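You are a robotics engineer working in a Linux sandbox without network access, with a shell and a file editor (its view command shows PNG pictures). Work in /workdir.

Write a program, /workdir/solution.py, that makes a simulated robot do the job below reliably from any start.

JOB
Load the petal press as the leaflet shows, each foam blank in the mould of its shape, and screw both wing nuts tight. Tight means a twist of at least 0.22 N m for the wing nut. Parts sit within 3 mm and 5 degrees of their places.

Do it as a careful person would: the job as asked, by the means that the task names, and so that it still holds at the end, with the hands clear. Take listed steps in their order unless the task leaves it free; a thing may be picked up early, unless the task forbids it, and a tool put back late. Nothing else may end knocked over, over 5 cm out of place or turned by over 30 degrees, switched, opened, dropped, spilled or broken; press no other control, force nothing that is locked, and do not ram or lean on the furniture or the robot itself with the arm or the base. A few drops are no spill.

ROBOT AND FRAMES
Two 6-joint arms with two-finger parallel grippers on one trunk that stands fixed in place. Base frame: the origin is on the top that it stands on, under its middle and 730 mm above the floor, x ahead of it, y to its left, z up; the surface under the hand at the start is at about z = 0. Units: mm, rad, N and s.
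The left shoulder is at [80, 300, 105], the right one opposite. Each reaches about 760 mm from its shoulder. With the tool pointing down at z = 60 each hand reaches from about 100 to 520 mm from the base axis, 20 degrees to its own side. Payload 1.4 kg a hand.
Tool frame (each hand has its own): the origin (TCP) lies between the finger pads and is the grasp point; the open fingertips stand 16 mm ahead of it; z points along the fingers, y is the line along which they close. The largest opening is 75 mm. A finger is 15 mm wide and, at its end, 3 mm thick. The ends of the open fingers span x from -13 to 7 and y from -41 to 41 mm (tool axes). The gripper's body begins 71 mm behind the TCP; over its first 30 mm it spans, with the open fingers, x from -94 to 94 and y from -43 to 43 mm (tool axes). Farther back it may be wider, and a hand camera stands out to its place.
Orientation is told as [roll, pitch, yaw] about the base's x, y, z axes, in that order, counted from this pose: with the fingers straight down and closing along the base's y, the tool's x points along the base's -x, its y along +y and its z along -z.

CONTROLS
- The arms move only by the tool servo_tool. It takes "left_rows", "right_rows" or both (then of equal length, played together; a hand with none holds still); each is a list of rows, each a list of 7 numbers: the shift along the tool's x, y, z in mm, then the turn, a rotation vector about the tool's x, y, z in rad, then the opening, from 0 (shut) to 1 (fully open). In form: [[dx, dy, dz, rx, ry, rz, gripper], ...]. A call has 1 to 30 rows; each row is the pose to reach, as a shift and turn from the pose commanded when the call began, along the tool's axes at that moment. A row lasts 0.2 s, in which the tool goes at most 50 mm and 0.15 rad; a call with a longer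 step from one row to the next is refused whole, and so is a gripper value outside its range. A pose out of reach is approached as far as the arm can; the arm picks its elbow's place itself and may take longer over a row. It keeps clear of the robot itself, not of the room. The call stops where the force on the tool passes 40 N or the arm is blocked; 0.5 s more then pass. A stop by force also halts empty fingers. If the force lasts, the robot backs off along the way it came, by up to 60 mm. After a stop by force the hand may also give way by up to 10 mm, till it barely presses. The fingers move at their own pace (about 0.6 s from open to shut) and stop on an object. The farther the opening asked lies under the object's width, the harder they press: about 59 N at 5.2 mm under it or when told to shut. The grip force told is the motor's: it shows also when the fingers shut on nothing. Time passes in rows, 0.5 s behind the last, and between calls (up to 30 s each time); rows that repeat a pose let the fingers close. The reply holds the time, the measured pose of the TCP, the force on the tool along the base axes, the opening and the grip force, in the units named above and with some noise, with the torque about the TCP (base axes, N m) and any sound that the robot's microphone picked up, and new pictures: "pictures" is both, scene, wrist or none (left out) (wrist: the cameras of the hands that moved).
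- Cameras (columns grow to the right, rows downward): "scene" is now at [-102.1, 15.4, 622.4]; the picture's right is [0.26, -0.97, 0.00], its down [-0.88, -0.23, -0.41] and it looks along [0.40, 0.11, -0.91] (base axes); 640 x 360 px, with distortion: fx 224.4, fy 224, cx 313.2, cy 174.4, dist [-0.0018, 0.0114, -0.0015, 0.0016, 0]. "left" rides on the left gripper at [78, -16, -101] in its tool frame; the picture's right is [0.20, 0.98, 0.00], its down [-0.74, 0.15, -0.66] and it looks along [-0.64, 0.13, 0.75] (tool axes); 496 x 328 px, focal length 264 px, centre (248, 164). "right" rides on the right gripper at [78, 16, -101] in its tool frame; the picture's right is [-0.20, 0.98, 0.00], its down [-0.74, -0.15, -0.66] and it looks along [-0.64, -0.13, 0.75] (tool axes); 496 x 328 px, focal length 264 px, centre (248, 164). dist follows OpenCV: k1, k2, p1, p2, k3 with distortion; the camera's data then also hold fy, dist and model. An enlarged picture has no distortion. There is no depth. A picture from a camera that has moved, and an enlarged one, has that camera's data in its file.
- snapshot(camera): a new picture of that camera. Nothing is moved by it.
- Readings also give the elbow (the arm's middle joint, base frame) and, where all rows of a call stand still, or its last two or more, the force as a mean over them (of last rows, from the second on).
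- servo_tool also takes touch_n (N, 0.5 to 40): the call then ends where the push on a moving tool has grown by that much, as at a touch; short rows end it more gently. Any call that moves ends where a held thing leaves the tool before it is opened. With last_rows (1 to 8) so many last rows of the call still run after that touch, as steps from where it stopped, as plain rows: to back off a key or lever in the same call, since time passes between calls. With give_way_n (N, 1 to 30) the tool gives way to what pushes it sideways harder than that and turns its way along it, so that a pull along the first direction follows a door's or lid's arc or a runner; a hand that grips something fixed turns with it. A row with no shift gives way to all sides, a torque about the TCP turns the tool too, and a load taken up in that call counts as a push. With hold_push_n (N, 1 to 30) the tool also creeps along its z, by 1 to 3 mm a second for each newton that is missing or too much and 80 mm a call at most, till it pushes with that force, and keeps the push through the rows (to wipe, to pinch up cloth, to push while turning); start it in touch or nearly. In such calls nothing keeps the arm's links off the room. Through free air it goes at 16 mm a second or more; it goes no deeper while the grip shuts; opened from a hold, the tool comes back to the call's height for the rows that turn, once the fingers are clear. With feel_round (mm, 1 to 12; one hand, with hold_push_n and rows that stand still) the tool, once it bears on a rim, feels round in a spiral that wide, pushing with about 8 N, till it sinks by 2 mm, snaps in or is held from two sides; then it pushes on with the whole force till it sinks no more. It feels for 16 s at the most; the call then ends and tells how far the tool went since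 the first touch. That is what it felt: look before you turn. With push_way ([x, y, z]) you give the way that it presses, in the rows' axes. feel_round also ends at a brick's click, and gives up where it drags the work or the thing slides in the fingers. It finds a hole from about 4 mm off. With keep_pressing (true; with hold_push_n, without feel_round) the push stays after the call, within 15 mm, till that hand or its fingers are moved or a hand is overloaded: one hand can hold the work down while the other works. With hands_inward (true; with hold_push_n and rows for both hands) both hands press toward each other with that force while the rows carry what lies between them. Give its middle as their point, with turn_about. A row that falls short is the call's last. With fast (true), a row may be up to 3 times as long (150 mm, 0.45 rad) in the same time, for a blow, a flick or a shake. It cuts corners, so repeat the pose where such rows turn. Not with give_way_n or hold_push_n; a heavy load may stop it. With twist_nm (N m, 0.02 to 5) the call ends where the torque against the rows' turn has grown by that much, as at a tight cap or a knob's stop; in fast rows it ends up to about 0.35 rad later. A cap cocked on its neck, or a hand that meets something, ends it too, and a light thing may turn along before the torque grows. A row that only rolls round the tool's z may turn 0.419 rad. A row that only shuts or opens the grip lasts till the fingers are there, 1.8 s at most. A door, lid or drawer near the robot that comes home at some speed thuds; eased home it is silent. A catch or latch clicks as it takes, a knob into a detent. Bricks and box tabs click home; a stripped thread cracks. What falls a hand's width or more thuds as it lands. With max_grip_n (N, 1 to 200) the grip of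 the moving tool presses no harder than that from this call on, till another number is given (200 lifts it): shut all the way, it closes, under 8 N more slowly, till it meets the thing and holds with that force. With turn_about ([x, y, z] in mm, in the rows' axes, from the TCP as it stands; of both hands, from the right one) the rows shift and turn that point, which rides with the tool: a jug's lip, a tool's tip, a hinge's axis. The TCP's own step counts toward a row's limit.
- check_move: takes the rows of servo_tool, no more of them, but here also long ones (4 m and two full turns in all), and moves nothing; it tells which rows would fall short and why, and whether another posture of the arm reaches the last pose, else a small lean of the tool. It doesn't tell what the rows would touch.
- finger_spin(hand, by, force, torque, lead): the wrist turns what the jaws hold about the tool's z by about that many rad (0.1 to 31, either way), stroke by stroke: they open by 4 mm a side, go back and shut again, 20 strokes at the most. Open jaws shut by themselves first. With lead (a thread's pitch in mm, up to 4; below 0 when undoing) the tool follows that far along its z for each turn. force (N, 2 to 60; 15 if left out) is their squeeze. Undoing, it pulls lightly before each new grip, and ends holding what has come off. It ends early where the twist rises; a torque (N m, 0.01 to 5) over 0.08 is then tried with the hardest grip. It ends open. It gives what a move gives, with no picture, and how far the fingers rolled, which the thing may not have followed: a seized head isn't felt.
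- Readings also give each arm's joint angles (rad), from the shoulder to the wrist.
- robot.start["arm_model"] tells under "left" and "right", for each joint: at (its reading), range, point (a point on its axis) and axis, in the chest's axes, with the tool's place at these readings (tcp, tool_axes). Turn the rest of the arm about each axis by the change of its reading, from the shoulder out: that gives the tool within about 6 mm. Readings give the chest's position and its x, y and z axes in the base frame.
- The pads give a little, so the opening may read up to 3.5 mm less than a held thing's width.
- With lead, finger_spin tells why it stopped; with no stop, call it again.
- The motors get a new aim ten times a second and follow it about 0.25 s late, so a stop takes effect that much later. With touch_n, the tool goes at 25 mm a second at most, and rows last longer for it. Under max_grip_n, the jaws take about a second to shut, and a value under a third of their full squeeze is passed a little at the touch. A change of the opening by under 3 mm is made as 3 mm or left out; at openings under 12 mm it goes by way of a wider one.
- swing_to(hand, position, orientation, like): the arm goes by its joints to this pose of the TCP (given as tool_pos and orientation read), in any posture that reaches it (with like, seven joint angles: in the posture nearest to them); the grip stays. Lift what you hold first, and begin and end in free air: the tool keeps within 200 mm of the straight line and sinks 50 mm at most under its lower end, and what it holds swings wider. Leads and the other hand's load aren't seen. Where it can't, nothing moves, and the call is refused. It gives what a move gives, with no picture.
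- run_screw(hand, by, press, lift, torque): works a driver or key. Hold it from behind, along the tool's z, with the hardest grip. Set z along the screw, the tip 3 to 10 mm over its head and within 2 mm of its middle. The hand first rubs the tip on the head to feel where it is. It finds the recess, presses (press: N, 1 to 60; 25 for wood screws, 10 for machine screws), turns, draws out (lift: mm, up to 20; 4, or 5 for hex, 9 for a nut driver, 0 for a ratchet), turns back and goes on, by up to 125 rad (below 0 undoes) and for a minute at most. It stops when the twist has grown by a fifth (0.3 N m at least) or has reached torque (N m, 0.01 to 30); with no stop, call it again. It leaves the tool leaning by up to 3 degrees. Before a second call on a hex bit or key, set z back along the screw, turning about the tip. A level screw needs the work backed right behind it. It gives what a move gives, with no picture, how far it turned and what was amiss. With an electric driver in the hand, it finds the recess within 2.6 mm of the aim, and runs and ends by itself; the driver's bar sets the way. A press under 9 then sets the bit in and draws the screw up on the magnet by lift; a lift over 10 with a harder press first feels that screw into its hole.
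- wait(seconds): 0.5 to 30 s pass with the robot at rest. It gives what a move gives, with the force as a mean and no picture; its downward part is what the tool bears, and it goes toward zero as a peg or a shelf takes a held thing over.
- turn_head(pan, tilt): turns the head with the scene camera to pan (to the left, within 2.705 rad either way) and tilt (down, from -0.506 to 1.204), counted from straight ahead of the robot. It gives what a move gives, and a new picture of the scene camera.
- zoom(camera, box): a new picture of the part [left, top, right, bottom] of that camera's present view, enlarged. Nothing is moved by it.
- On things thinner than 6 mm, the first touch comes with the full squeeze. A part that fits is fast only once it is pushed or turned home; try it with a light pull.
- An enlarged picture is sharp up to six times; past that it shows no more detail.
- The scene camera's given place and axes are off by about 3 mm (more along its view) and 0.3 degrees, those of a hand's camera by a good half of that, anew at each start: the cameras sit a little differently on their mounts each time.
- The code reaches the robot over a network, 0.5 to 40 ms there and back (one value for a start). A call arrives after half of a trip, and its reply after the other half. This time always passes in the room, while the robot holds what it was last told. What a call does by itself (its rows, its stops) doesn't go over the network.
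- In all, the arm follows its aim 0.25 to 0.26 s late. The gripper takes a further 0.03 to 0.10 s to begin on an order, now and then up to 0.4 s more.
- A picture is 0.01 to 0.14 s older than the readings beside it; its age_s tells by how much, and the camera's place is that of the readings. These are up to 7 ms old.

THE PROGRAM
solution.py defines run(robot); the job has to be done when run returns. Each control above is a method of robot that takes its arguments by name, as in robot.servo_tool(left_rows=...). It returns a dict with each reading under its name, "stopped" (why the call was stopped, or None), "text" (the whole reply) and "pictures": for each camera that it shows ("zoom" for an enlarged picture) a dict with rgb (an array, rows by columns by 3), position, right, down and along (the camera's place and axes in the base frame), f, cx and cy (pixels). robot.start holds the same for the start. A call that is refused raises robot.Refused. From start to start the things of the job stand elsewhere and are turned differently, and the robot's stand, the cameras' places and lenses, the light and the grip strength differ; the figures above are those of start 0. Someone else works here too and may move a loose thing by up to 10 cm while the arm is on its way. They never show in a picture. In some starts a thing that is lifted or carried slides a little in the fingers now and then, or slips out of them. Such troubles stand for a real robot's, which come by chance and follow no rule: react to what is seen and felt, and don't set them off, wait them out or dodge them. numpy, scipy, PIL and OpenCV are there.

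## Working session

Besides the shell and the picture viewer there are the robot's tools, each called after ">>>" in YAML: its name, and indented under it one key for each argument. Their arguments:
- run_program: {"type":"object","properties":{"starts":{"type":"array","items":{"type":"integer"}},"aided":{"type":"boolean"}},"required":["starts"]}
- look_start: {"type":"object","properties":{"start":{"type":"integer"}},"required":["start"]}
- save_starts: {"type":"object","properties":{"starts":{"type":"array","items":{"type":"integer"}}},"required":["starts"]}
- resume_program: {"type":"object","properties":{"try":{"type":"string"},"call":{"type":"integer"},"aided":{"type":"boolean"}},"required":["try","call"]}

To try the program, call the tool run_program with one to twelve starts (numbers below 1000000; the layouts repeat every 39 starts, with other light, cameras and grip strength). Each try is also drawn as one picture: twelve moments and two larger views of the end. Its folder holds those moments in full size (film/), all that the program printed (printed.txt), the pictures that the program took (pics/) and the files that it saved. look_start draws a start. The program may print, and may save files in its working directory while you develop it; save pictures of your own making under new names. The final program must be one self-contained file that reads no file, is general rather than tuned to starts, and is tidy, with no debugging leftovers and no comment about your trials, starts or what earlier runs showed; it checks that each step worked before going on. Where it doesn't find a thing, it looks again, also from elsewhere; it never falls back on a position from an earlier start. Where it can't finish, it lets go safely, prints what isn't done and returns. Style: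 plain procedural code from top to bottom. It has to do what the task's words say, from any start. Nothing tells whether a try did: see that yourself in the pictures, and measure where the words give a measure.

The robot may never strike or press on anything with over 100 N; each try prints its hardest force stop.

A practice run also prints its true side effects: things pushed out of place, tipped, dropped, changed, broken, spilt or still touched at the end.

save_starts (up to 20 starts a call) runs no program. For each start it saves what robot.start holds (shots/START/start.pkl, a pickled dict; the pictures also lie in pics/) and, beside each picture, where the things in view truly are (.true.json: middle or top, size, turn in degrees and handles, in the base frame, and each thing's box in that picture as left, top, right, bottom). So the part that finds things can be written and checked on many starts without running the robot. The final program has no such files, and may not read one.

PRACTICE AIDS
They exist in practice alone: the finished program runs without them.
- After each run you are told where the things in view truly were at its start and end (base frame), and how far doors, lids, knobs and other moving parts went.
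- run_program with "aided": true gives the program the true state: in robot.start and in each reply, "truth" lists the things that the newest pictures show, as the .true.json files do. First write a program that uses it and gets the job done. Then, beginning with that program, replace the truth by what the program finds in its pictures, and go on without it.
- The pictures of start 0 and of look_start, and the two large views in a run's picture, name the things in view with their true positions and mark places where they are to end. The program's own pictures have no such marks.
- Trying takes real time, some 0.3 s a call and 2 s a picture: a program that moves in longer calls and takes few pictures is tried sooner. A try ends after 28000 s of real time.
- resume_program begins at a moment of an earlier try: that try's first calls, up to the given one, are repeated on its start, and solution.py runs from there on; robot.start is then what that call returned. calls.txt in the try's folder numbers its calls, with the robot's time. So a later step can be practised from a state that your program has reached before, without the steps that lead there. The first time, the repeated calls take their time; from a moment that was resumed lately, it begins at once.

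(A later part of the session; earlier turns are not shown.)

>>> run_program:
  starts: [50,51,52,53,54,55,56,57,58,40,42,43]
  aided: true

```text
start 50: the program ran to its end; ended at 898 s after 693 calls; force stops 0; side effects: none; picture: runs/053_start50/film.png
truly, at the start (base frame, mm): press base middle [386.0, 194.0, 59.0], turned -145.0 degrees; petal mould middle [381.0, 521.0, 12.0], turned 89.0 degrees; leaf blank middle [372.0, 367.0, 16.0], turned -89.0 degrees; mould cover middle [486.0, -252.0, 12.0], turned -157.0 degrees; petal mould middle [474.0, 570.0, 12.0], turned 106.0 degrees; lily blank middle [477.0, 368.0, 16.0], turned -89.0 degrees; mould cover middle [347.0, -264.0, 12.0], turned 89.0 degrees; petal mould middle [269.0, 571.0, 12.0], turned 72.0 degrees; tulip blank middle [267.0, 366.0, 16.0], turned -89.0 degrees; mould cover middle [173.0, -175.0, 11.0], turned -31.0 degrees; clamp bar middle [428.0, -19.0, 13.0], turned -2.0 degrees; washer middle [304.0, 15.0, 15.0], turned 88.0 degrees; washer middle [302.0, -47.0, 15.0], turned 88.0 degrees; wing nut middle [299.0, -107.0, 15.0], turned -121.0 degrees; wing nut middle [114.0, 42.0, 9.0], turned 108.0 degrees; parts board middle [371.0, 467.0, 7.0], turned -89.0 degrees
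truly, at the end (base frame, mm): press base middle [386.0, 194.0, 59.0], turned -145.0 degrees; petal mould middle [387.0, 193.0, 20.0], turned 35.0 degrees; mould cover middle [387.0, 194.0, 32.0], turned -145.0 degrees; petal mould middle [386.0, 193.0, 44.0], turned 35.0 degrees; mould cover middle [387.0, 193.0, 56.0], turned 35.0 degrees; petal mould middle [385.0, 193.0, 68.0], turned 35.0 degrees; mould cover middle [386.0, 194.0, 80.0], turned 35.0 degrees; clamp bar middle [387.0, 193.0, 93.0], turned 35.0 degrees; washer middle [328.0, 154.0, 101.0], turned 96.0 degrees; washer middle [443.0, 233.0, 101.0], turned -177.0 degrees; wing nut middle [444.0, 233.0, 120.0], turned -40.0 degrees; wing nut middle [328.0, 154.0, 120.0], turned -114.0 degrees
The press is loaded and both wing nuts are tight.

start 51: the program ran to its end; ended at 796 s after 613 calls; force stops 0; side effects: none; picture: runs/053_start51/film.png
truly, at the start (base frame, mm): press base middle [394.0, 256.0, 59.0], turned 163.0 degrees; petal mould middle [373.0, 596.0, 12.0], turned -90.0 degrees; leaf blank middle [374.0, 434.0, 16.0], turned -90.0 degrees; mould cover middle [456.0, -116.0, 12.0], turned 85.0 degrees; petal mould middle [532.0, 566.0, 12.0], turned -42.0 degrees; lily blank middle [479.0, 435.0, 16.0], turned -90.0 degrees; mould cover middle [375.0, -107.0, 12.0], turned -90.0 degrees; petal mould middle [201.0, 619.0, 11.0], turned -31.0 degrees; tulip blank middle [269.0, 434.0, 16.0], turned -90.0 degrees; mould cover middle [237.0, -134.0, 12.0], turned -62.0 degrees; clamp bar middle [440.0, 55.0, 13.0], turned 0.0 degrees; washer middle [315.0, 85.0, 15.0], turned 90.0 degrees; washer middle [315.0, 23.0, 15.0], turned 90.0 degrees;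 wing nut middle [226.0, -3.0, 15.0], turned -127.0 degrees; wing nut middle [149.0, 76.0, 9.0], turned -180.0 degrees; parts board middle [373.0, 534.0, 7.0], turned -90.0 degrees
truly, at the end (base frame, mm): press base middle [394.0, 256.0, 59.0], turned 164.0 degrees; petal mould middle [395.0, 255.0, 20.0], turned 164.0 degrees; mould cover middle [394.0, 257.0, 32.0], turned 164.0 degrees; petal mould middle [395.0, 256.0, 44.0], turned -17.0 degrees; mould cover middle [394.0, 256.0, 56.0], turned -17.0 degrees; petal mould middle [395.0, 256.0, 68.0], turned 164.0 degrees; mould cover middle [395.0, 257.0, 80.0], turned -16.0 degrees; clamp bar middle [394.0, 257.0, 93.0], turned -16.0 degrees; washer middle [327.0, 276.0, 101.0], turned -53.0 degrees; washer middle [461.0, 237.0, 101.0], turned 169.0 degrees; wing nut middle [461.0, 236.0, 120.0], turned -136.0 degrees; wing nut middle [327.0, 276.0, 120.0], turned -105.0 degrees
The press is loaded and both wing nuts are tight.

start 52: the program ran to its end; ended at 606 s after 556 calls; force stops 0; side effects: none; picture: runs/053_start52/film.png
truly, at the start (base frame, mm): press base middle [272.0, 242.0, 59.0], turned -39.0 degrees; petal mould middle [317.0, 617.0, 12.0], turned -88.0 degrees; leaf blank middle [323.0, 455.0, 16.0], turned -88.0 degrees; mould cover middle [489.0, -194.0, 11.0], turned 76.0 degrees; petal mould middle [436.0, 678.0, 12.0], turned 55.0 degrees; lily blank middle [428.0, 459.0, 16.0], turned -88.0 degrees; mould cover middle [305.0, -141.0, 12.0], turned -105.0 degrees; petal mould middle [201.0, 684.0, 12.0], turned 91.0 degrees; mould cover middle [152.0, -155.0, 11.0], turned -97.0 degrees; clamp bar middle [387.0, 40.0, 13.0], turned -1.0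 degrees; washer middle [262.0, 71.0, 15.0], turned 89.0 degrees; washer middle [261.0, 9.0, 15.0], turned 89.0 degrees; wing nut middle [163.0, 82.0, 15.0], turned -68.0 degrees; wing nut middle [19.0, 114.0, 9.0], turned -89.0 degrees; leaflet middle [596.0, 256.0, 133.0], turned -90.0 degrees; parts board middle [320.0, -59.0, 7.0], turned -91.0 degrees
truly, at the end (base frame, mm): press base middle [272.0, 242.0, 59.0], turned -39.0 degrees; petal mould middle [271.0, 241.0, 20.0], turned 141.0 degrees; leaf blank middle [272.0, 242.0, 24.0], turned 142.0 degrees; mould cover middle [126.0, 146.0, 6.0], turned 6.0 degrees; petal mould middle [436.0, 678.0, 12.0], turned 55.0 degrees; lily blank middle [428.0, 459.0, 16.0], turned -88.0 degrees; mould cover middle [305.0, -141.0, 12.0], turned -105.0 degrees; petal mould middle [201.0, 684.0, 12.0], turned 91.0 degrees; tulip blank middle [218.0, 451.0, 16.0], turned -88.0 degrees; mould cover middle [152.0, -155.0, 11.0], turned -97.0 degrees; clamp bar middle [387.0, 40.0, 13.0], turned -1.0 degrees; washer middle [262.0, 71.0, 15.0], turned 89.0 degrees; washer middle [261.0, 9.0, 15.0], turned 89.0 degrees; wing nut middle [164.0, 80.0, 14.0], turned -68.0 degrees; wing nut middle [-52.0, 183.0, 8.0], turned -86.0 degrees
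! setback: the fingers have missed the blue cover
! setback: the fingers have missed the blue cover
! setback: the fingers have missed the blue cover
! setback: the fingers have missed the blue cover
! setback: the fingers have missed the blue cover
! setback: the fingers have missed the blue cover
! setback: the fingers have missed the blue cover
! setback: the fingers have missed the blue cover
! setback: the fingers have missed the blue cover
! setback: the fingers have missed the blue cover
Giving up: the fingers have missed the blue cover
Not done (not in place, or not tight): blue cover, orange mould, lily, orange cover, teal mould, tulip, teal cover, bar, washer 1, washer 2, nut 1, nut 2

start 53: the program ran to its end; ended at 860 s after 695 calls; force stops 1, the hardest at 40 N; side effects: none; picture: runs/053_start53/film.png
truly, at the start (base frame, mm): press base middle [305.0, 204.0, 59.0], turned -18.0 degrees; petal mould middle [353.0, 590.0, 12.0], turned 120.0 degrees; leaf blank middle [339.0, 400.0, 16.0], turned -94.0 degrees; mould cover middle [475.0, -186.0, 12.0], turned -145.0 degrees; petal mould middle [504.0, 548.0, 12.0], turned 74.0 degrees; lily blank middle [444.0, 393.0, 16.0], turned -94.0 degrees; mould cover middle [340.0, -170.0, 12.0], turned -89.0 degrees; petal mould middle [121.0, 474.0, 9.0], turned 118.0 degrees; mould cover middle [229.0, -244.0, 12.0], turned -112.0 degrees; clamp bar middle [419.0, 14.0, 13.0], turned -121.0 degrees; washer middle [276.0, 21.0, 15.0], turned 91.0 degrees; washer middle [277.0, -41.0, 15.0], turned 91.0 degrees; wing nut middle [237.0, 43.0, 15.0], turned 99.0 degrees; wing nut middle [263.0, -108.0, 15.0], turned -18.0 degrees; parts board middle [339.0, -108.0, 7.0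], turned -89.0 degrees; parts board middle [346.0, 500.0, 7.0], turned -94.0 degrees
truly, at the end (base frame, mm): press base middle [305.0, 204.0, 59.0], turned -18.0 degrees; petal mould middle [305.0, 205.0, 20.0], turned 162.0 degrees; mould cover middle [304.0, 204.0, 32.0], turned -18.0 degrees; petal mould middle [304.0, 204.0, 44.0], turned -18.0 degrees; mould cover middle [305.0, 205.0, 56.0], turned -18.0 degrees; petal mould middle [305.0, 205.0, 68.0], turned -18.0 degrees; mould cover middle [306.0, 204.0, 80.0], turned -18.0 degrees; clamp bar middle [304.0, 204.0, 93.0], turned -17.0 degrees; washer middle [238.0, 226.0, 101.0], turned 102.0 degrees; washer middle [371.0, 183.0, 101.0], turned -47.0 degrees; wing nut middle [372.0, 183.0, 120.0], turned -108.0 degrees; wing nut middle [238.0, 226.0, 120.0], turned -93.0 degrees
! slip lily [395.38 282.53 117.56]
! setback: the lily isn't in its place
! slip teal cover [ 316.33 -110.33  100.68]
! setback: the teal cover isn't in its place
The press is loaded and both wing nuts are tight.

start 54: the program ran to its end; ended at 940 s after 732 calls; force stops 0; side effects: none; picture: runs/053_start54/film.png
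truly, at the start (base frame, mm): press base middle [315.0, 201.0, 59.0], turned 40.0 degrees; petal mould middle [352.0, 637.0, 12.0], turned 172.0 degrees; leaf blank middle [375.0, 385.0, 16.0], turned -90.0 degrees; mould cover middle [489.0, -217.0, 12.0], turned -119.0 degrees; petal mould middle [541.0, 528.0, 12.0], turned 178.0 degrees; lily blank middle [480.0, 385.0, 16.0], turned -90.0 degrees; mould cover middle [375.0, -157.0, 12.0], turned -90.0 degrees; petal mould middle [109.0, 491.0, 6.0], turned 116.0 degrees; tulip blank middle [270.0, 385.0, 16.0], turned -90.0 degrees; mould cover middle [199.0, -197.0, 11.0], turned 170.0 degrees; clamp bar middle [492.0, -24.0, 13.0], turned 84.0 degrees; washer middle [315.0, 35.0, 15.0], turned 90.0 degrees; washer middle [315.0, -27.0, 15.0], turned 90.0 degrees; wing nut middle [171.0, 35.0, 9.0], turned 53.0 degrees; wing nut middle [253.0, -81.0, 15.0], turned 172.0 degrees; parts board middle [375.0, 485.0, 7.0], turned -90.0 degrees
truly, at the end (base frame, mm): press base middle [315.0, 201.0, 59.0], turned 40.0 degrees; petal mould middle [315.0, 201.0, 20.0], turned -140.0 degrees; mould cover middle [315.0, 200.0, 32.0], turned -140.0 degrees; petal mould middle [315.0, 200.0, 44.0], turned -140.0 degrees; mould cover middle [316.0, 201.0, 56.0], turned -140.0 degrees; petal mould middle [315.0, 200.0, 68.0], turned 40.0 degrees; mould cover middle [315.0, 201.0, 80.0], turned -140.0 degrees; clamp bar middle [316.0, 201.0, 93.0], turned 39.0 degrees; washer middle [261.0, 156.0, 101.0], turned 70.0 degrees; washer middle [369.0, 246.0, 101.0], turned 137.0 degrees; wing nut middle [261.0, 156.0, 120.0], turned -66.0 degrees; wing nut middle [369.0, 245.0, 120.0], turned -109.0 degrees
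! setback: the leaf isn't in its place
! setback: the fingers have missed the leaf
! setback: the bar isn't where it was
The press is loaded and both wing nuts are tight.

start 55: the program ran to its end; ended at 813 s after 605 calls; force stops 0; side effects: none; picture: runs/053_start55/film.png
truly, at the start (base frame, mm): press base middle [309.0, 229.0, 59.0], turned -10.0 degrees; petal mould middle [354.0, 636.0, 12.0], turned 78.0 degrees; leaf blank middle [363.0, 404.0, 16.0], turned -92.0 degrees; mould cover middle [492.0, -132.0, 12.0], turned 93.0 degrees; petal mould middle [539.0, 573.0, 11.0], turned 63.0 degrees; lily blank middle [468.0, 400.0, 16.0], turned -92.0 degrees; mould cover middle [375.0, -157.0, 12.0], turned -90.0 degrees; petal mould middle [203.0, 522.0, 12.0], turned 17.0 degrees; tulip blank middle [258.0, 408.0, 16.0], turned -92.0 degrees; mould cover middle [226.0, -164.0, 12.0], turned 10.0 degrees; clamp bar middle [440.0, 5.0, 13.0], turned 0.0 degrees; washer middle [315.0, 35.0, 15.0], turned 90.0 degrees; washer middle [315.0, -27.0, 15.0], turned 90.0 degrees; wing nut middle [116.0, -45.0, 9.0], turned 104.0 degrees; wing nut middle [161.0, 14.0, 9.0], turned 143.0 degrees; parts board middle [375.0, -95.0, 7.0], turned -90.0 degrees
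truly, at the end (base frame, mm): press base middle [309.0, 229.0, 59.0], turned -10.0 degrees; petal mould middle [308.0, 229.0, 20.0], turned -10.0 degrees; mould cover middle [309.0, 230.0, 32.0], turned 170.0 degrees; petal mould middle [309.0, 229.0, 44.0], turned -10.0 degrees; mould cover middle [309.0, 229.0, 56.0], turned -10.0 degrees; petal mould middle [308.0, 229.0, 68.0], turned -10.0 degrees; mould cover middle [308.0, 229.0, 80.0], turned 170.0 degrees; clamp bar middle [308.0, 229.0, 93.0], turned -10.0 degrees; washer middle [239.0, 241.0, 101.0], turned 29.0 degrees; washer middle [377.0, 217.0, 101.0], turned -33.0 degrees; wing nut middle [378.0, 217.0, 120.0], turned -113.0 degrees; wing nut middle [240.0, 241.0, 120.0], turned -86.0 degrees
The press is loaded and both wing nuts are tight.

start 56: the program ran to its end; ended at 914 s after 690 calls; force stops 0; side effects: none; picture: runs/053_start56/film.png
truly, at the start (base frame, mm): press base middle [404.0, 150.0, 59.0], turned 139.0 degrees; petal mould middle [367.0, 551.0, 12.0], turned 102.0 degrees; leaf blank middle [345.0, 341.0, 16.0], turned -96.0 degrees; mould cover middle [505.0, -279.0, 12.0], turned -104.0 degrees; petal mould middle [481.0, 571.0, 12.0], turned -89.0 degrees; lily blank middle [449.0, 330.0, 16.0], turned -96.0 degrees; mould cover middle [375.0, -207.0, 12.0], turned -90.0 degrees; petal mould middle [180.0, 495.0, 11.0], turned 168.0 degrees; tulip blank middle [241.0, 352.0, 16.0], turned -96.0 degrees; mould cover middle [240.0, -210.0, 12.0], turned 24.0 degrees; clamp bar middle [440.0, -45.0, 13.0], turned 0.0 degrees; washer middle [315.0, -15.0, 15.0], turned 90.0 degrees; washer middle [315.0, -77.0, 15.0], turned 90.0 degrees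; wing nut middle [219.0, 29.0, 9.0], turned 91.0 degrees; wing nut middle [170.0, -82.0, 9.0], turned -138.0 degrees; parts board middle [356.0, 440.0, 7.0], turned -96.0 degrees
truly, at the end (base frame, mm): press base middle [404.0, 150.0, 59.0], turned 139.0 degrees; petal mould middle [405.0, 149.0, 20.0], turned -41.0 degrees; mould cover middle [403.0, 150.0, 32.0], turned -41.0 degrees; petal mould middle [404.0, 149.0, 44.0], turned 139.0 degrees; mould cover middle [405.0, 150.0, 56.0], turned -41.0 degrees; petal mould middle [404.0, 151.0, 68.0], turned 139.0 degrees; mould cover middle [403.0, 150.0, 80.0], turned 139.0 degrees; clamp bar middle [404.0, 151.0, 93.0], turned -41.0 degrees; washer middle [457.0, 105.0, 101.0], turned 97.0 degrees; washer middle [351.0, 196.0, 101.0], turned 148.0 degrees; wing nut middle [351.0, 196.0, 120.0], turned -175.0 degrees; wing nut middle [457.0, 104.0, 120.0], turned -115.0 degrees
! slip washer 1 [504.55  78.7  125.81]
! setback: the nut 1 isn't where it was
The press is loaded and both wing nuts are tight.

start 57: the program ran to its end; ended at 1010 s after 712 calls; force stops 0; side effects: none; picture: runs/053_start57/film.png
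truly, at the start (base frame, mm): press base middle [305.0, 205.0, 59.0], turned 73.0 degrees; petal mould middle [360.0, 580.0, 12.0], turned -92.0 degrees; leaf blank middle [355.0, 418.0, 16.0], turned -92.0 degrees; mould cover middle [527.0, -151.0, 12.0], turned -29.0 degrees; petal mould middle [532.0, 623.0, 11.0], turned -106.0 degrees; lily blank middle [460.0, 414.0, 16.0], turned -92.0 degrees; mould cover middle [375.0, -157.0, 12.0], turned -90.0 degrees; petal mould middle [62.0, 510.0, 6.0], turned -120.0 degrees; tulip blank middle [250.0, 422.0, 16.0], turned -92.0 degrees; mould cover middle [195.0, -104.0, 11.0], turned -177.0 degrees; clamp bar middle [456.0, 96.0, 11.0], turned -67.0 degrees; washer middle [315.0, 35.0, 15.0], turned 90.0 degrees; washer middle [315.0, -27.0, 15.0], turned 90.0 degrees; wing nut middle [258.0, -224.0, 15.0], turned -168.0 degrees; wing nut middle [307.0, -167.0, 15.0], turned 170.0 degrees; parts board middle [358.0, 518.0, 7.0], turned -92.0 degrees
truly, at the end (base frame, mm): press base middle [305.0, 205.0, 59.0], turned 73.0 degrees; petal mould middle [304.0, 206.0, 20.0], turned 73.0 degrees; mould cover middle [304.0, 205.0, 32.0], turned 72.0 degrees; petal mould middle [304.0, 206.0, 44.0], turned 73.0 degrees; mould cover middle [304.0, 206.0, 56.0], turned -107.0 degrees; petal mould middle [305.0, 205.0, 68.0], turned -107.0 degrees; mould cover middle [306.0, 205.0, 80.0], turned 73.0 degrees; clamp bar middle [305.0, 206.0, 93.0], turned -107.0 degrees; washer middle [326.0, 271.0, 101.0], turned -10.0 degrees; washer middle [284.0, 138.0, 101.0], turned 111.0 degrees; wing nut middle [284.0, 138.0, 120.0], turned -122.0 degrees; wing nut middle [326.0, 272.0, 120.0], turned -32.0 degrees
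! slip teal cover [ 236.74 -106.23  130.79]
! setback: the teal cover isn't in its place
! setback: the nut 1 isn't where it was
! setback: the nut 2 isn't where it was
The press is loaded and both wing nuts are tight.

start 58: the program ran to its end; ended at 887 s after 672 calls; force stops 0; side effects: none; picture: runs/053_start58/film.png
truly, at the start (base frame, mm): press base middle [315.0, 206.0, 59.0], turned 5.0 degrees; petal mould middle [364.0, 554.0, 12.0], turned -97.0 degrees; leaf blank middle [345.0, 393.0, 16.0], turned -97.0 degrees; mould cover middle [510.0, -133.0, 12.0], turned 65.0 degrees; petal mould middle [469.0, 621.0, 12.0], turned -88.0 degrees; lily blank middle [450.0, 381.0, 16.0], turned -97.0 degrees; mould cover middle [392.0, -154.0, 12.0], turned 83.0 degrees; petal mould middle [229.0, 528.0, 12.0], turned 156.0 degrees; mould cover middle [234.0, -222.0, 12.0], turned 57.0 degrees; clamp bar middle [477.0, 76.0, 12.0], turned 92.0 degrees; washer middle [315.0, 35.0, 15.0], turned 90.0 degrees; washer middle [315.0, -27.0, 15.0], turned 90.0 degrees; wing nut middle [161.0, -5.0, 9.0], turned -144.0 degrees; wing nut middle [254.0, 57.0, 15.0], turned -46.0 degrees; parts board middle [357.0, 492.0, 7.0], turned -97.0 degrees; parts board middle [375.0, -95.0, 7.0], turned -90.0 degrees
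truly, at the end (base frame, mm): press base middle [315.0, 206.0, 59.0], turned 5.0 degrees; petal mould middle [315.0, 205.0, 20.0], turned -175.0 degrees; mould cover middle [314.0, 206.0, 32.0], turned 5.0 degrees; petal mould middle [314.0, 206.0, 44.0], turned -175.0 degrees; mould cover middle [315.0, 205.0, 56.0], turned -175.0 degrees; petal mould middle [314.0, 206.0, 68.0], turned -175.0 degrees; mould cover middle [314.0, 207.0, 80.0], turned -175.0 degrees; clamp bar middle [314.0, 205.0, 93.0], turned -175.0 degrees; washer middle [245.0, 200.0, 101.0], turned 35.0 degrees; washer middle [384.0, 212.0, 101.0], turned -64.0 degrees; wing nut middle [245.0, 200.0, 120.0], turned -175.0 degrees; wing nut middle [385.0, 212.0, 120.0], turned -40.0 degrees
! setback: the leaf isn't in its place
! setback: the fingers have missed the leaf
! setback: the nut 1 isn't where it was
The press is loaded and both wing nuts are tight.

start 40: the program ran to its end; ended at 938 s after 746 calls; force stops 0; side effects: none; picture: runs/053_start40/film.png
truly, at the start (base frame, mm): press base middle [302.0, -7.0, 59.0], turned -80.0 degrees; petal mould middle [385.0, 331.0, 12.0], turned 95.0 degrees; leaf blank middle [375.0, 185.0, 16.0], turned -90.0 degrees; mould cover middle [455.0, -445.0, 12.0], turned 108.0 degrees; petal mould middle [536.0, 380.0, 12.0], turned -69.0 degrees; lily blank middle [480.0, 185.0, 16.0], turned -90.0 degrees; mould cover middle [412.0, -248.0, 12.0], turned 93.0 degrees; petal mould middle [205.0, 355.0, 11.0], turned 130.0 degrees; tulip blank middle [270.0, 185.0, 16.0], turned -90.0 degrees; mould cover middle [181.0, -419.0, 10.0], turned -67.0 degrees; clamp bar middle [425.0, -40.0, 7.0], turned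 -87.0 degrees; washer middle [286.0, -181.0, 15.0], turned 94.0 degrees; washer middle [290.0, -243.0, 15.0], turned 94.0 degrees; wing nut middle [141.0, -141.0, 9.0], turned -57.0 degrees; wing nut middle [288.0, -415.0, 15.0], turned -166.0 degrees; parts board middle [375.0, 285.0, 7.0], turned -90.0 degrees
truly, at the end (base frame, mm): press base middle [302.0, -7.0, 59.0], turned -80.0 degrees; petal mould middle [301.0, -6.0, 20.0], turned 100.0 degrees; mould cover middle [302.0, -7.0, 32.0], turned -80.0 degrees; petal mould middle [302.0, -6.0, 44.0], turned -80.0 degrees; mould cover middle [302.0, -7.0, 56.0], turned 100.0 degrees; petal mould middle [302.0, -7.0, 68.0], turned 100.0 degrees; mould cover middle [301.0, -8.0, 80.0], turned 100.0 degrees; clamp bar middle [301.0, -8.0, 93.0], turned -80.0 degrees; washer middle [290.0, 62.0, 101.0], turned 104.0 degrees; washer middle [314.0, -76.0, 101.0], turned 164.0 degrees; wing nut middle [314.0, -76.0, 120.0], turned -80.0 degrees; wing nut middle [290.0, 62.0, 120.0], turned -125.0 degrees
! slip blue mould [380.11 364.42  44.76]
! setback: the blue mould has slipped out of the fingers
! slip leaf [376.33 190.16  53.82]
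! setback: the leaf has slipped out of the fingers
! slip teal cover [ 187.32 -436.32   51.99]
! setback: the teal cover has slipped out of the fingers
! setback: the nut 1 isn't where it was
The press is loaded and both wing nuts are tight.

start 42: the program ran to its end; ended at 902 s after 669 calls; force stops 0; side effects: none; picture: runs/053_start42/film.png
truly, at the start (base frame, mm): press base middle [299.0, 285.0, 59.0], turned 10.0 degrees; petal mould middle [359.0, 590.0, 12.0], turned -91.0 degrees; leaf blank middle [356.0, 428.0, 16.0], turned -91.0 degrees; mould cover middle [541.0, -157.0, 11.0], turned 107.0 degrees; petal mould middle [484.0, 668.0, 12.0], turned 137.0 degrees; lily blank middle [461.0, 426.0, 16.0], turned -91.0 degrees; mould cover middle [362.0, -141.0, 12.0], turned -105.0 degrees; petal mould middle [221.0, 621.0, 12.0], turned 122.0 degrees; mould cover middle [270.0, -107.0, 12.0], turned -90.0 degrees; clamp bar middle [408.0, 73.0, 13.0], turned 58.0 degrees; washer middle [315.0, 85.0, 15.0], turned 90.0 degrees; washer middle [315.0, 23.0, 15.0], turned 90.0 degrees; wing nut middle [117.0, 52.0, 9.0], turned 34.0 degrees; wing nut middle [251.0, 63.0, 15.0], turned -6.0 degrees; leaflet middle [644.0, 266.0, 133.0], turned -90.0 degrees; parts board middle [358.0, 528.0, 7.0], turned -91.0 degrees
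truly, at the end (base frame, mm): press base middle [299.0, 285.0, 59.0], turned 10.0 degrees; petal mould middle [299.0, 285.0, 20.0], turned -170.0 degrees; mould cover middle [298.0, 286.0, 32.0], turned -170.0 degrees; petal mould middle [299.0, 285.0, 44.0], turned -170.0 degrees; mould cover middle [300.0, 286.0, 56.0], turned 11.0 degrees; petal mould middle [298.0, 284.0, 68.0], turned 10.0 degrees; mould cover middle [298.0, 285.0, 80.0], turned 11.0 degrees; clamp bar middle [298.0, 285.0, 93.0], turned -169.0 degrees; washer middle [230.0, 272.0, 101.0], turned 4.0 degrees; washer middle [368.0, 298.0, 101.0], turned -50.0 degrees; wing nut middle [230.0, 273.0, 120.0], turned 114.0 degrees; wing nut middle [368.0, 298.0, 120.0], turned -154.0 degrees
! setback: the nut 1 isn't where it was
The press is loaded and both wing nuts are tight.

start 43: the program ran to its end; ended at 808 s after 596 calls; force stops 0; side effects: none; picture: runs/053_start43/film.png
truly, at the start (base frame, mm): press base middle [274.0, 211.0, 59.0], turned 147.0 degrees; petal mould middle [356.0, 566.0, 12.0], turned -92.0 degrees; leaf blank middle [351.0, 404.0, 16.0], turned -92.0 degrees; mould cover middle [535.0, -169.0, 12.0], turned -133.0 degrees; petal mould middle [492.0, 570.0, 12.0], turned 36.0 degrees; lily blank middle [456.0, 401.0, 16.0], turned -92.0 degrees; mould cover middle [368.0, -144.0, 12.0], turned -88.0 degrees; petal mould middle [164.0, 605.0, 10.0], turned -155.0 degrees; mould cover middle [208.0, -162.0, 12.0], turned 161.0 degrees; clamp bar middle [471.0, 80.0, 13.0], turned 77.0 degrees; washer middle [302.0, 47.0, 15.0], turned 92.0 degrees; washer middle [304.0, -15.0, 15.0], turned 92.0 degrees; wing nut middle [211.0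, 17.0, 14.0], turned 87.0 degrees; wing nut middle [264.0, -53.0, 14.0], turned 121.0 degrees; parts board middle [366.0, -82.0, 7.0], turned -88.0 degrees; parts board middle [354.0, 504.0, 7.0], turned -92.0 degrees
truly, at the end (base frame, mm): press base middle [274.0, 211.0, 59.0], turned 147.0 degrees; petal mould middle [273.0, 212.0, 20.0], turned 147.0 degrees; mould cover middle [273.0, 212.0, 32.0], turned 147.0 degrees; petal mould middle [274.0, 210.0, 44.0], turned -33.0 degrees; mould cover middle [273.0, 212.0, 56.0], turned -33.0 degrees; petal mould middle [273.0, 211.0, 68.0], turned 147.0 degrees; mould cover middle [273.0, 212.0, 80.0], turned 147.0 degrees; clamp bar middle [273.0, 211.0, 93.0], turned -33.0 degrees; washer middle [215.0, 250.0, 101.0], turned 89.0 degrees; washer middle [332.0, 173.0, 101.0], turned -25.0 degrees; wing nut middle [332.0, 173.0, 120.0], turned -108.0 degrees; wing nut middle [215.0, 250.0, 120.0], turned -77.0 degrees
! slip tulip [247.13 409.44  52.75]
! setback: the tulip has slipped out of the fingers
The press is loaded and both wing nuts are tight.
```

```bash
cd /workdir; python3 dev/sum.py 053 | grep -v "takes 1 \(align [0-9]* \)\?oh \['0.[0-4][0-9]*'\]$" | grep -v "takes [12] align [0-9]*$" | cut -c1-260
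```

```text
== 053_start40
  blue mould   takes 2 align 7 ['! slip blue mould [380.11 364.42  44.76]', '! setback: the blue mould has slipped out of the fingers']
  leaf         takes 2 align 10 oh ['0.5'] ['! slip leaf [376.33 190.16  53.82]', '! setback: the leaf has slipped out of the fingers']
  teal cover   takes 2 ['! slip teal cover [ 187.32 -436.32   51.99]', '! setback: the teal cover has slipped out of the fingers']
  nut 1        takes 2 low ['265'] align 9 ["! setback: the nut 1 isn't where it was"]
  nut 2        takes 2 low ['298']
== 053_start42
  washer 1     takes 1 low ['227', '230']
  nut 1        takes 2 low ['248', '251', '252'] ["! setback: the nut 1 isn't where it was"]
== 053_start43
  tulip        takes 2 oh ['0.11'] ['! slip tulip [247.13 409.44  52.75]', '! setback: the tulip has slipped out of the fingers']
  nut 1        takes 2 low ['244', '245']
  nut 2        takes 2 low ['271']
== 053_start50
== 053_start51
  washer 1     takes 1 low ['224']
== 053_start52
  blue cover   takes 11 ['SHORT time_s: 313.5 [84.76 40.79 71.48 66.57 -9.74 80.18]', 'STOPPED None', 'SHORT time_s: 334.9 [-68.27 -21.88 136.11  68.49   1.9  -76.', 'STOPPED None', 'SHORT time_s: 335.8 [-68.14 -21.67 136.14  67.43   1.79 -75.', 'STOPPED None'
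== 053_start53
  blue cover   takes 2 ['STOPPED stopped in row 1 (right hand): the force on the tool']
  lily         takes 2 align 11 oh ['3.61', '0.94', '0.36'] ['! slip lily [395.38 282.53 117.56]', "! setback: the lily isn't in its place"]
  teal cover   takes 2 align 6 ['! slip teal cover [ 316.33 -110.33  100.68]', "! setback: the teal cover isn't in its place"]
  nut 1        takes 2 low ['256']
== 053_start54
  leaf         takes 2 oh ['0.94', '0.92', '0.94', '0.89', '0.31'] ["! setback: the leaf isn't in its place", '! setback: the fingers have missed the leaf']
  bar          takes 1 low ['216'] ["! setback: the bar isn't where it was"]
== 053_start55
== 053_start56
  washer 1     takes 1 align 5 ['! slip washer 1 [504.55  78.7  125.81]']
  nut 1        takes 2 low ['254', '266'] ["! setback: the nut 1 isn't where it was"]
== 053_start57
  teal cover   takes 2 ['! slip teal cover [ 236.74 -106.23  130.79]', "! setback: the teal cover isn't in its place"]
  nut 1        takes 2 low ['262'] ["! setback: the nut 1 isn't where it was"]
  nut 2        takes 2 low ['281'] ["! setback: the nut 2 isn't where it was"]
== 053_start58
  leaf         takes 2 oh ['1.', '0.96', '0.69', '0.94', '0.68', '0.38'] ["! setback: the leaf isn't in its place", '! setback: the fingers have missed the leaf']
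  washer 1     takes 1 low ['242', '245']
  nut 1        takes 2 low ['263'] ["! setback: the nut 1 isn't where it was"]
```

```bash
cd /workdir && awk '/STEP blue cover/,/XXX/' runs/053_start52/log.txt | grep -v "STOPPED None\|  try" | cut -c1-150 | head -75
```

```text
STEP blue cover
   plan blue cover: 6 ways from 3.4, direct inf, relay 5.9
   way right [ 43.33   0.   -18.4   -0.   -12.    -0.  ]
   travel left legs=2 checks=3 margin=-0 least 30 ends 30 30
   travel right legs=1 checks=1 margin=-0 least 30 ends 30 30
   fit#61 right blue cover: q=0.85 n=280 chi=7.4 d=[ 0.41 -3.61 -2.21 -0.44 -0.38  0.48]
   fit#62 right blue cover: q=0.86 n=219 chi=2.3 d=[-0.68 -0.51 -0.29  0.03 -0.32  0.14]
   fit#63 right blue cover: q=0.85 n=219 chi=2.2 d=[ 0.33 -0.68 -0.68 -0.11 -0.3   0.03]
   align 1 [-1.06  0.17 -0.37  0.25  0.13 -0.07]
   gripped blue cover: 55.4 of 56.0, 55.6 N
   TRUTH mould cover (489.0, -194.0, 32.0) 75.0 6
   TRUTH wing nut (164.0, 80.0, 14.0) -68.0 90
   fit#64 right blue cover: q=0.82 n=204 chi=0.6 d=[-0.75  0.39  0.72  0.18  0.02 -0.17]
   held [-0.73  0.45  1.04  0.32 -0.19 -0.26]
   plan blue cover: 6 ways from 3.4, direct inf, relay 5.6
   relay [126.89 151.03   0.  ] -174.4512565963817
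   travel right legs=3 checks=59 margin=-0 least 18 ends 13 23
   TRUTH mould cover (123.0, 147.0, 31.0) 6.0 2
   fit#65 right blue cover: q=0.86 n=204 chi=0.3 d=[-0.11 -0.11  0.05 -0.05  0.12  0.11]
   SHORT time_s: 313.5 [84.76 40.79 71.48 66.57 -9.74 80.18]
   TRUTH mould cover (126.0, 146.0, 6.0) 6.0 0
   fit#66 right blue cover: q=0.88 n=196 chi=0.6 d=[ 0.83  0.87 -0.94 -1.2  -0.25  0.87]
   plan blue cover: 6 ways from 3.4, direct 3.4, relay inf
   way left [ 40.    0.  -17.5   0.    0.    0. ]
   travel right legs=1 checks=1 margin=-0 least 30 ends 30 30
   travel left legs=1 checks=1 margin=-1 least 24 ends 30 30
   fit#67 left blue cover: q=0.91 n=219 chi=4.1 d=[ 0.11  2.58 -1.66  0.75 -0.1  -0.36]
   SHORT time_s: 334.9 [-68.27 -21.88 136.11  68.49   1.9  -76.37]
   fit#68 left blue cover: q=0.92 n=219 chi=0.6 d=[ 0.09  0.35 -0.39  0.3   0.05 -0.08]
   SHORT time_s: 335.8 [-68.14 -21.67 136.14  67.43   1.79 -75.7 ]
   fit#69 left blue cover: q=0.93 n=219 chi=2.0 d=[-0.41  0.62 -0.14  0.21  0.05 -0.11]
   SHORT time_s: 337.4 [-67.87 -21.65 137.67  65.68   1.91 -75.72]
   SHORT time_s: 338.9 [-67.71 -21.65 137.68  65.32   1.89 -75.55]
   SHORT time_s: 340.4 [-67.48 -21.58 138.19  64.68   1.87 -75.54]
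   SHORT time_s: 342.0 [-67.49 -21.62 138.77  63.72   1.88 -75.6 ]
   SHORT time_s: 343.5 [-67.53 -21.59 139.31  63.05   1.85 -75.7 ]
   align 4 [-7.01 -1.29 30.92 -0.03 -0.99  0.6 ]
   SHORT time_s: 345.1 [-67.62 -21.58 139.4   62.81   1.93 -75.78]
   SHORT time_s: 346.6 [-67.59 -21.41 139.54  62.46   1.87 -75.69]
   SHORT time_s: 348.1 [-67.51 -21.34 139.93  62.17   1.85 -75.68]
   SHORT time_s: 349.6 [-67.58 -21.41 139.98  62.09   1.82 -75.63]
   SHORT time_s: 351.1 [-67.62 -21.42 140.    62.07   1.82 -75.66]
   align 4 [-7.09 -1.11 25.07 -0.03 -0.99  0.59]
   gripped blue cover: 0.0 of 56.0, 41.1 N
! setback: the fingers have missed the blue cover
   plan blue cover: 6 ways from 3.4, direct 3.5, relay inf
   way left [ 40.    0.  -17.5   0.    0.    0. ]
   travel left legs=1 checks=1 margin=-0 least 30 ends 30 30
   fit#70 left blue cover: q=0.93 n=219 chi=0.1 d=[-0.33 -0.16 -0.47  0.2   0.01 -0.12]
   SHORT time_s: 360.5 [-72.52 -22.17 133.94  73.93   0.32 -80.41]
   TRUTH wing nut (-52.0, 183.0, 8.0) -86.0 90
   fit#71 left blue cover: q=0.93 n=204 chi=0.2 d=[ 0.11  0.14 -0.02 -0.03  0.03 -0.07]
   SHORT time_s: 362.1 [-72.31 -22.1  133.91  73.72   0.33 -80.09]
   fit#72 left blue cover: q=0.93 n=203 chi=0.7 d=[-0.23  0.23  0.06  0.    0.02  0.04]
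   SHORT time_s: 363.7 [-72.04 -22.14 133.95  73.59   0.36 -80.11]
   SHORT time_s: 365.2 [-71.78 -22.17 133.97  73.5    0.34 -80.08]
   SHORT time_s: 366.7 [-71.59 -22.09 133.92  73.39   0.38 -80.18]
   SHORT time_s: 368.2 [-71.62 -22.1  133.93  73.4    0.38 -80.21]
   SHORT time_s: 369.8 [-71.58 -22.11 133.94  73.4    0.38 -80.17]
   align 4 [-28.76   8.85  58.41   3.87   1.94   1.  ]
   SHORT time_s: 371.3 [-71.26 -22.14 133.99  73.26   0.38 -80.02]
   SHORT time_s: 372.8 [-71.26 -22.14 133.99  73.26   0.38 -80.02]
   SHORT time_s: 374.3 [-71.32 -22.15 133.98  73.27   0.43 -80.08]
   SHORT time_s: 375.8 [-71.06 -22.15 134.03  73.12   0.35 -80.04]
   SHORT time_s: 377.3 [-71.06 -22.14 134.05  73.09   0.35 -80.04]
   align 4 [-27.06   8.11  55.51   3.72   1.89   1.55]
   gripped blue cover: 0.0 of 56.0, 43.1 N
! setback: the fingers have missed the blue cover
   plan blue cover: 6 ways from 3.4, direct 3.5, relay inf
   way left [ 40.    0.  -17.5   0.    0.    0. ]
   travel left legs=1 checks=1 margin=-0 least 19 ends 18 30
   fit#73 left blue cover: q=0.92 n=219 chi=0.0 d=[-0.23  0.51 -0.16  0.15  0.12  0.03]
   SHORT time_s: 387.3 [-72.81 -24.19 134.19  71.27   1.88 -79.27]
   fit#74 left blue cover: q=0.93 n=219 chi=0.1 d=[ 0.09  0.02 -0.14 -0.01 -0.03 -0.03]
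   SHORT time_s: 388.9 [-72.41 -24.03 134.45  70.85   1.88 -78.99]
```

View /workdir/runs/053_start52/film.png

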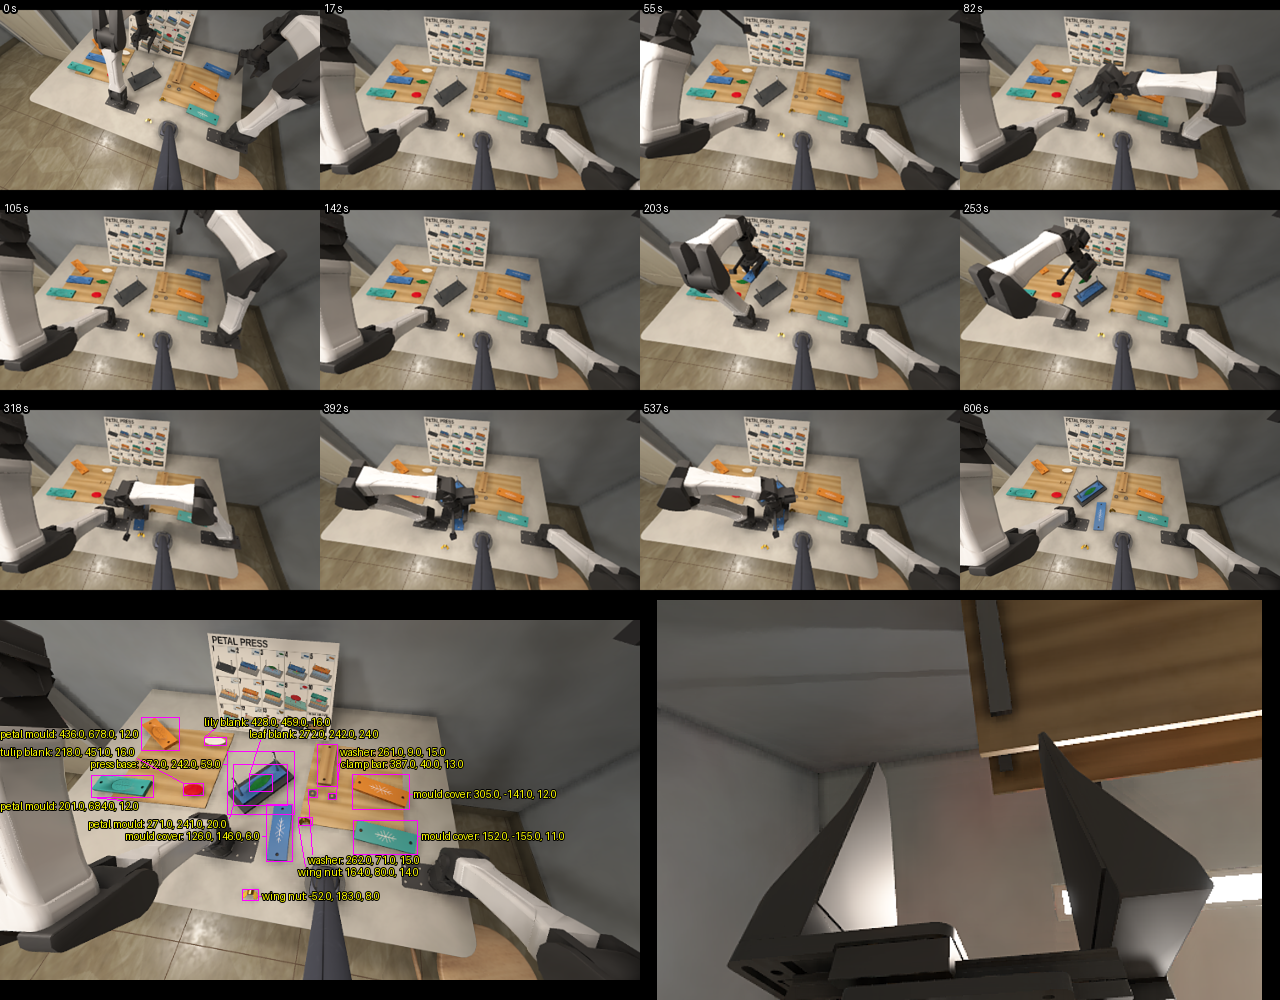

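```bash
cd /workdir && grep -l check_move dev/* 2>/dev/null; ls runs | grep start7; for d in runs/*_start7; do head -c 1500 $d/printed.txt; done; echo; grep -h "SHORT" runs/04*/log.txt runs/05*/log.txt | sed 's/.*\[/[/' | awk '{k=int($1/8) " " int($2/8) " " int($3/8); if (!(k in s)) {s[k]=1; print}}' | head -20
```

```text
019_start7
020_start7
021_start7
022_start7
023_start7
024_start7
025_start7
026_start7
027_start7
028_start7
029_start7
032_start7
033_start7
034_start7
035_start7
036_start7
037_start7
038_start7
039_start7
040_start7
Traceback (most recent call last):
  File "solution.py", line 1268, in run
    print("take", take(hand, name, way.grasp))
                                   ^^^^^^^^^
AttributeError: 'NoneType' object has no attribute 'grasp'
! SETBACK the blue cover isn't where it was
Traceback (most recent call last):
  File "solution.py", line 1736, in <module>
    real_run, real_begin = run, begin
                                ^^^^^
NameError: name 'begin' is not defined
! setback: the blue cover isn't where it was
! setback: the press isn't where it was
! setback: the orange mould isn't where it was
! setback: the fingers have missed the lily
! setback: the fingers have missed the lily
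! setback: the fingers have missed the lily
! setback: the fingers have missed the lily
! setback: the fingers have missed the lily
! setback: the fingers have missed the lily
! setback: the lily needs another grasp
! setback: the lily is out of reach
! SETBACK the lily is out of reach
! setback: the nut 1 isn't where it was
! setback: the fingers have missed the nut 1
! setback: the nut 1 isn't where it was
! setback: the fingers have missed the nut 1
! setback: the nut 1 isn't where it was
! setback: the nut 2 has slipped out of the fingers
! setback: the left arm was stopped on its way
! setback: the nut 2 isn't to be found
! setback: the nut 2 isn't to be found
! setback: the nut 2 isn't to be found
! setback: the nut 2 isn't to be found
! setback: the nut 2 isn't to be found
! setback: the nut 2 isn't to be found
! SETBACK the nut 2 isn't to be found
! nut 1 right lean 90 extra 0 before -1.0 after 19.2 w 37.4 [ -0.3   0.1   1.4   0.1   0.  -19.3]
! nut 1 right lean 64 extra 0 before 19.1 after 19.3 w 37.4 [  0.9   0.2   0.8   0.5   0.3 -19.2]
! nut 1 right lean 90 extra 1.5 before 19.3 after 22.5 w 37.0 [ -3.4   0.3  -1.1   2.7   1.1 -22.6]
! nut 1 right lean 64 extra 0 before 19.9 after 18.7 w 37.2 [ -0.1  -0.    1.5   0.2   0.8 -19.8]
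! nut 1 right lean 90 extra -1.5 before 19.4 after 20.6 w 37.4 [ -2.5  -0.   -2.8   0.4   1.3 -20.5]
! nut 1 right lean 64 extra 0 before 19.3 after 19.1 w 37.2 [  0.5   0.    1.3   0.1   0.4 -19.8]
! nut 2 right lean -90 extra 0 before -1.4 after -1.1 w 38.5 [ 0.6 -0.1 -0.4 -0.3  1.   0.7]
! nut 2 left lean 64 extra 0 before 18.8 after 19.2 w 37.4 [  0.6   0.1   1.6   0.3  -0.5 -19. ]
! nut 2 right lean -90 extra 1.5 before 18.8 after 13.6 w 37.2 [  0.5  -0.2  -0.4  -0.9  -0.3 -14.1]
! nut 2 left lean 64 extra 0 before 18.6 after 19.8 w 37.4 [  0.8   0.2   1.4   0.6   1.  -19.8]
! nut 2 left lean 90 extra -1.5 before 19.3 after 19.5 w 37.4 [  0.3  -0.1   1.2   0.5   0.7 -19.4]
! nut 2 left lean 64 extra 0 before 18.9 after 18.9 w 37.4 [  1.6  -0.    2.1   0.7   0.3 -19.1]
Not done: the bar in the press, the blue mould in the press, the blue cover in the press, the leaf in the press, the orange mould in the press, the orange cover in the press, the lily in the press, the teal mould in the press, the teal cover in the press, the tulip in the press, the washer 1 in the press, the washer 2 in the press

[-81.73  26.97  93.23  21.48   2.8    6.55]
[-81.5   28.03  96.05  17.12   2.54   6.55]
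[84.76 40.79 71.48 66.57 -9.74 80.18]
[-68.27 -21.88 136.11  68.49   1.9  -76.37]
[-72.52 -22.17 133.94  73.93   0.32 -80.41]
[-72.81 -24.19 134.19  71.27   1.88 -79.27]
[-70.87 -24.47 136.03  69.55   1.5  -79.03]
```

```bash
cd /workdir && grep -rl "check_move" runs/*/calls.txt bak 2>/dev/null | head; for f in $(grep -rl "check_move" runs/*/calls.txt | head -2); do head -c 1800 $(dirname $f)/printed.txt; done
```

```text
runs/009_start5/calls.txt
runs/038_start7/calls.txt
left hand would fall short: row 1 (row 1: joint 4 at its end (1 is at the shoulder); short by 289.0 mm and 0.0 rad; no clear posture reaches the last pose from here)
0.7000000000000002 [ 0.3   1.8  -2.7   0.07  0.95  0.4 ] time_s: 4.4
left_tool_pos: [379.7, 448.2, 137.7]
left_orientation: [-0.009, -0.014, 0.493]
left_cont
[  77.88  -16.84 -101.99] [379.4, 448.1, 137.7] [317.2 396.7 238.9] [-0.009, -0.012, 0.492] [-0.6411, 0.7674, -0.0116] [-0.445, 0.489, 0.0, 1.161, 1.48, 1.562, 0.049]
[  77.84  -16.75 -101.99] [379.4, 448.1, 137.7] [317.2 396.8 238.9] [-0.009, -0.012, 0.492] [-0.6412, 0.7673, -0.0117] [-0.445, 0.489, 0.0, 1.161, 1.48, 1.562, 0.049]
[  77.88  -16.84 -101.89] [379.5, 448.2, 137.8] [317.3 396.8 238.9] [-0.009, -0.012, 0.492] [-0.6412, 0.7673, -0.0117] [-0.445, 0.489, 0.0, 1.159, 1.48, 1.562, 0.049]
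[  77.97  -16.79 -101.9 ] [379.6, 448.2, 137.8] [317.3 396.8 238.9] [-0.009, -0.012, 0.492] [-0.6413, 0.7672, -0.0117] [-0.445, 0.489, 0.0, 1.159, 1.48, 1.562, 0.049]
[  77.88  -16.84 -101.89] [379.6, 448.3, 137.8] [317.4 396.9 238.9] [-0.009, -0.012, 0.492] [-0.6413, 0.7672, -0.0117] [-0.445, 0.489, 0.0, 1.159, 1.48, 1.562, 0.049]
return scatter
1 1 [ 0.26 -0.43 -0.7  -0.27  0.33  0.11] [0.08 0.17 0.41 0.19 0.05 0.09]
1 3 [ 0.1  -0.34 -0.64 -0.22  0.19  0.17] [0.06 0.12 0.15 0.11 0.06 0.13]
0.5 1 [ 0.3  -0.13 -0.36 -0.05  0.17  0.32] [0.07 0.07 0.24 0.18 0.05 0.11]
pulses
1 0 [ 0.12 -0.01  0.05 -0.05  0.06  0.06] [-0.01 -0.02 -0.04 -0.01 -0.   -0.01]
1 0.15 [ 0.   -0.01  0.27  0.17  0.01  0.  ] [ 0.01 -0.04 -0.05 -0.02  0.    0.01]
1 0.3 [0.03 0.   0.   0.   0.   0.03] [ 0.05  0.03  0.02 -0.    0.11  0.05]
1 0.45 [-0.07 -0.02 -0.01  0.01 -0.   -0.07] [ 0.16  0.01 -0.01 -0.01  0.11  0.04]
1 0.6 [0.23 0.04 0.04 0.01 0.23 0.23] [ 0.24 -0.07 -0.11 -0.02  0.29  0.1
```

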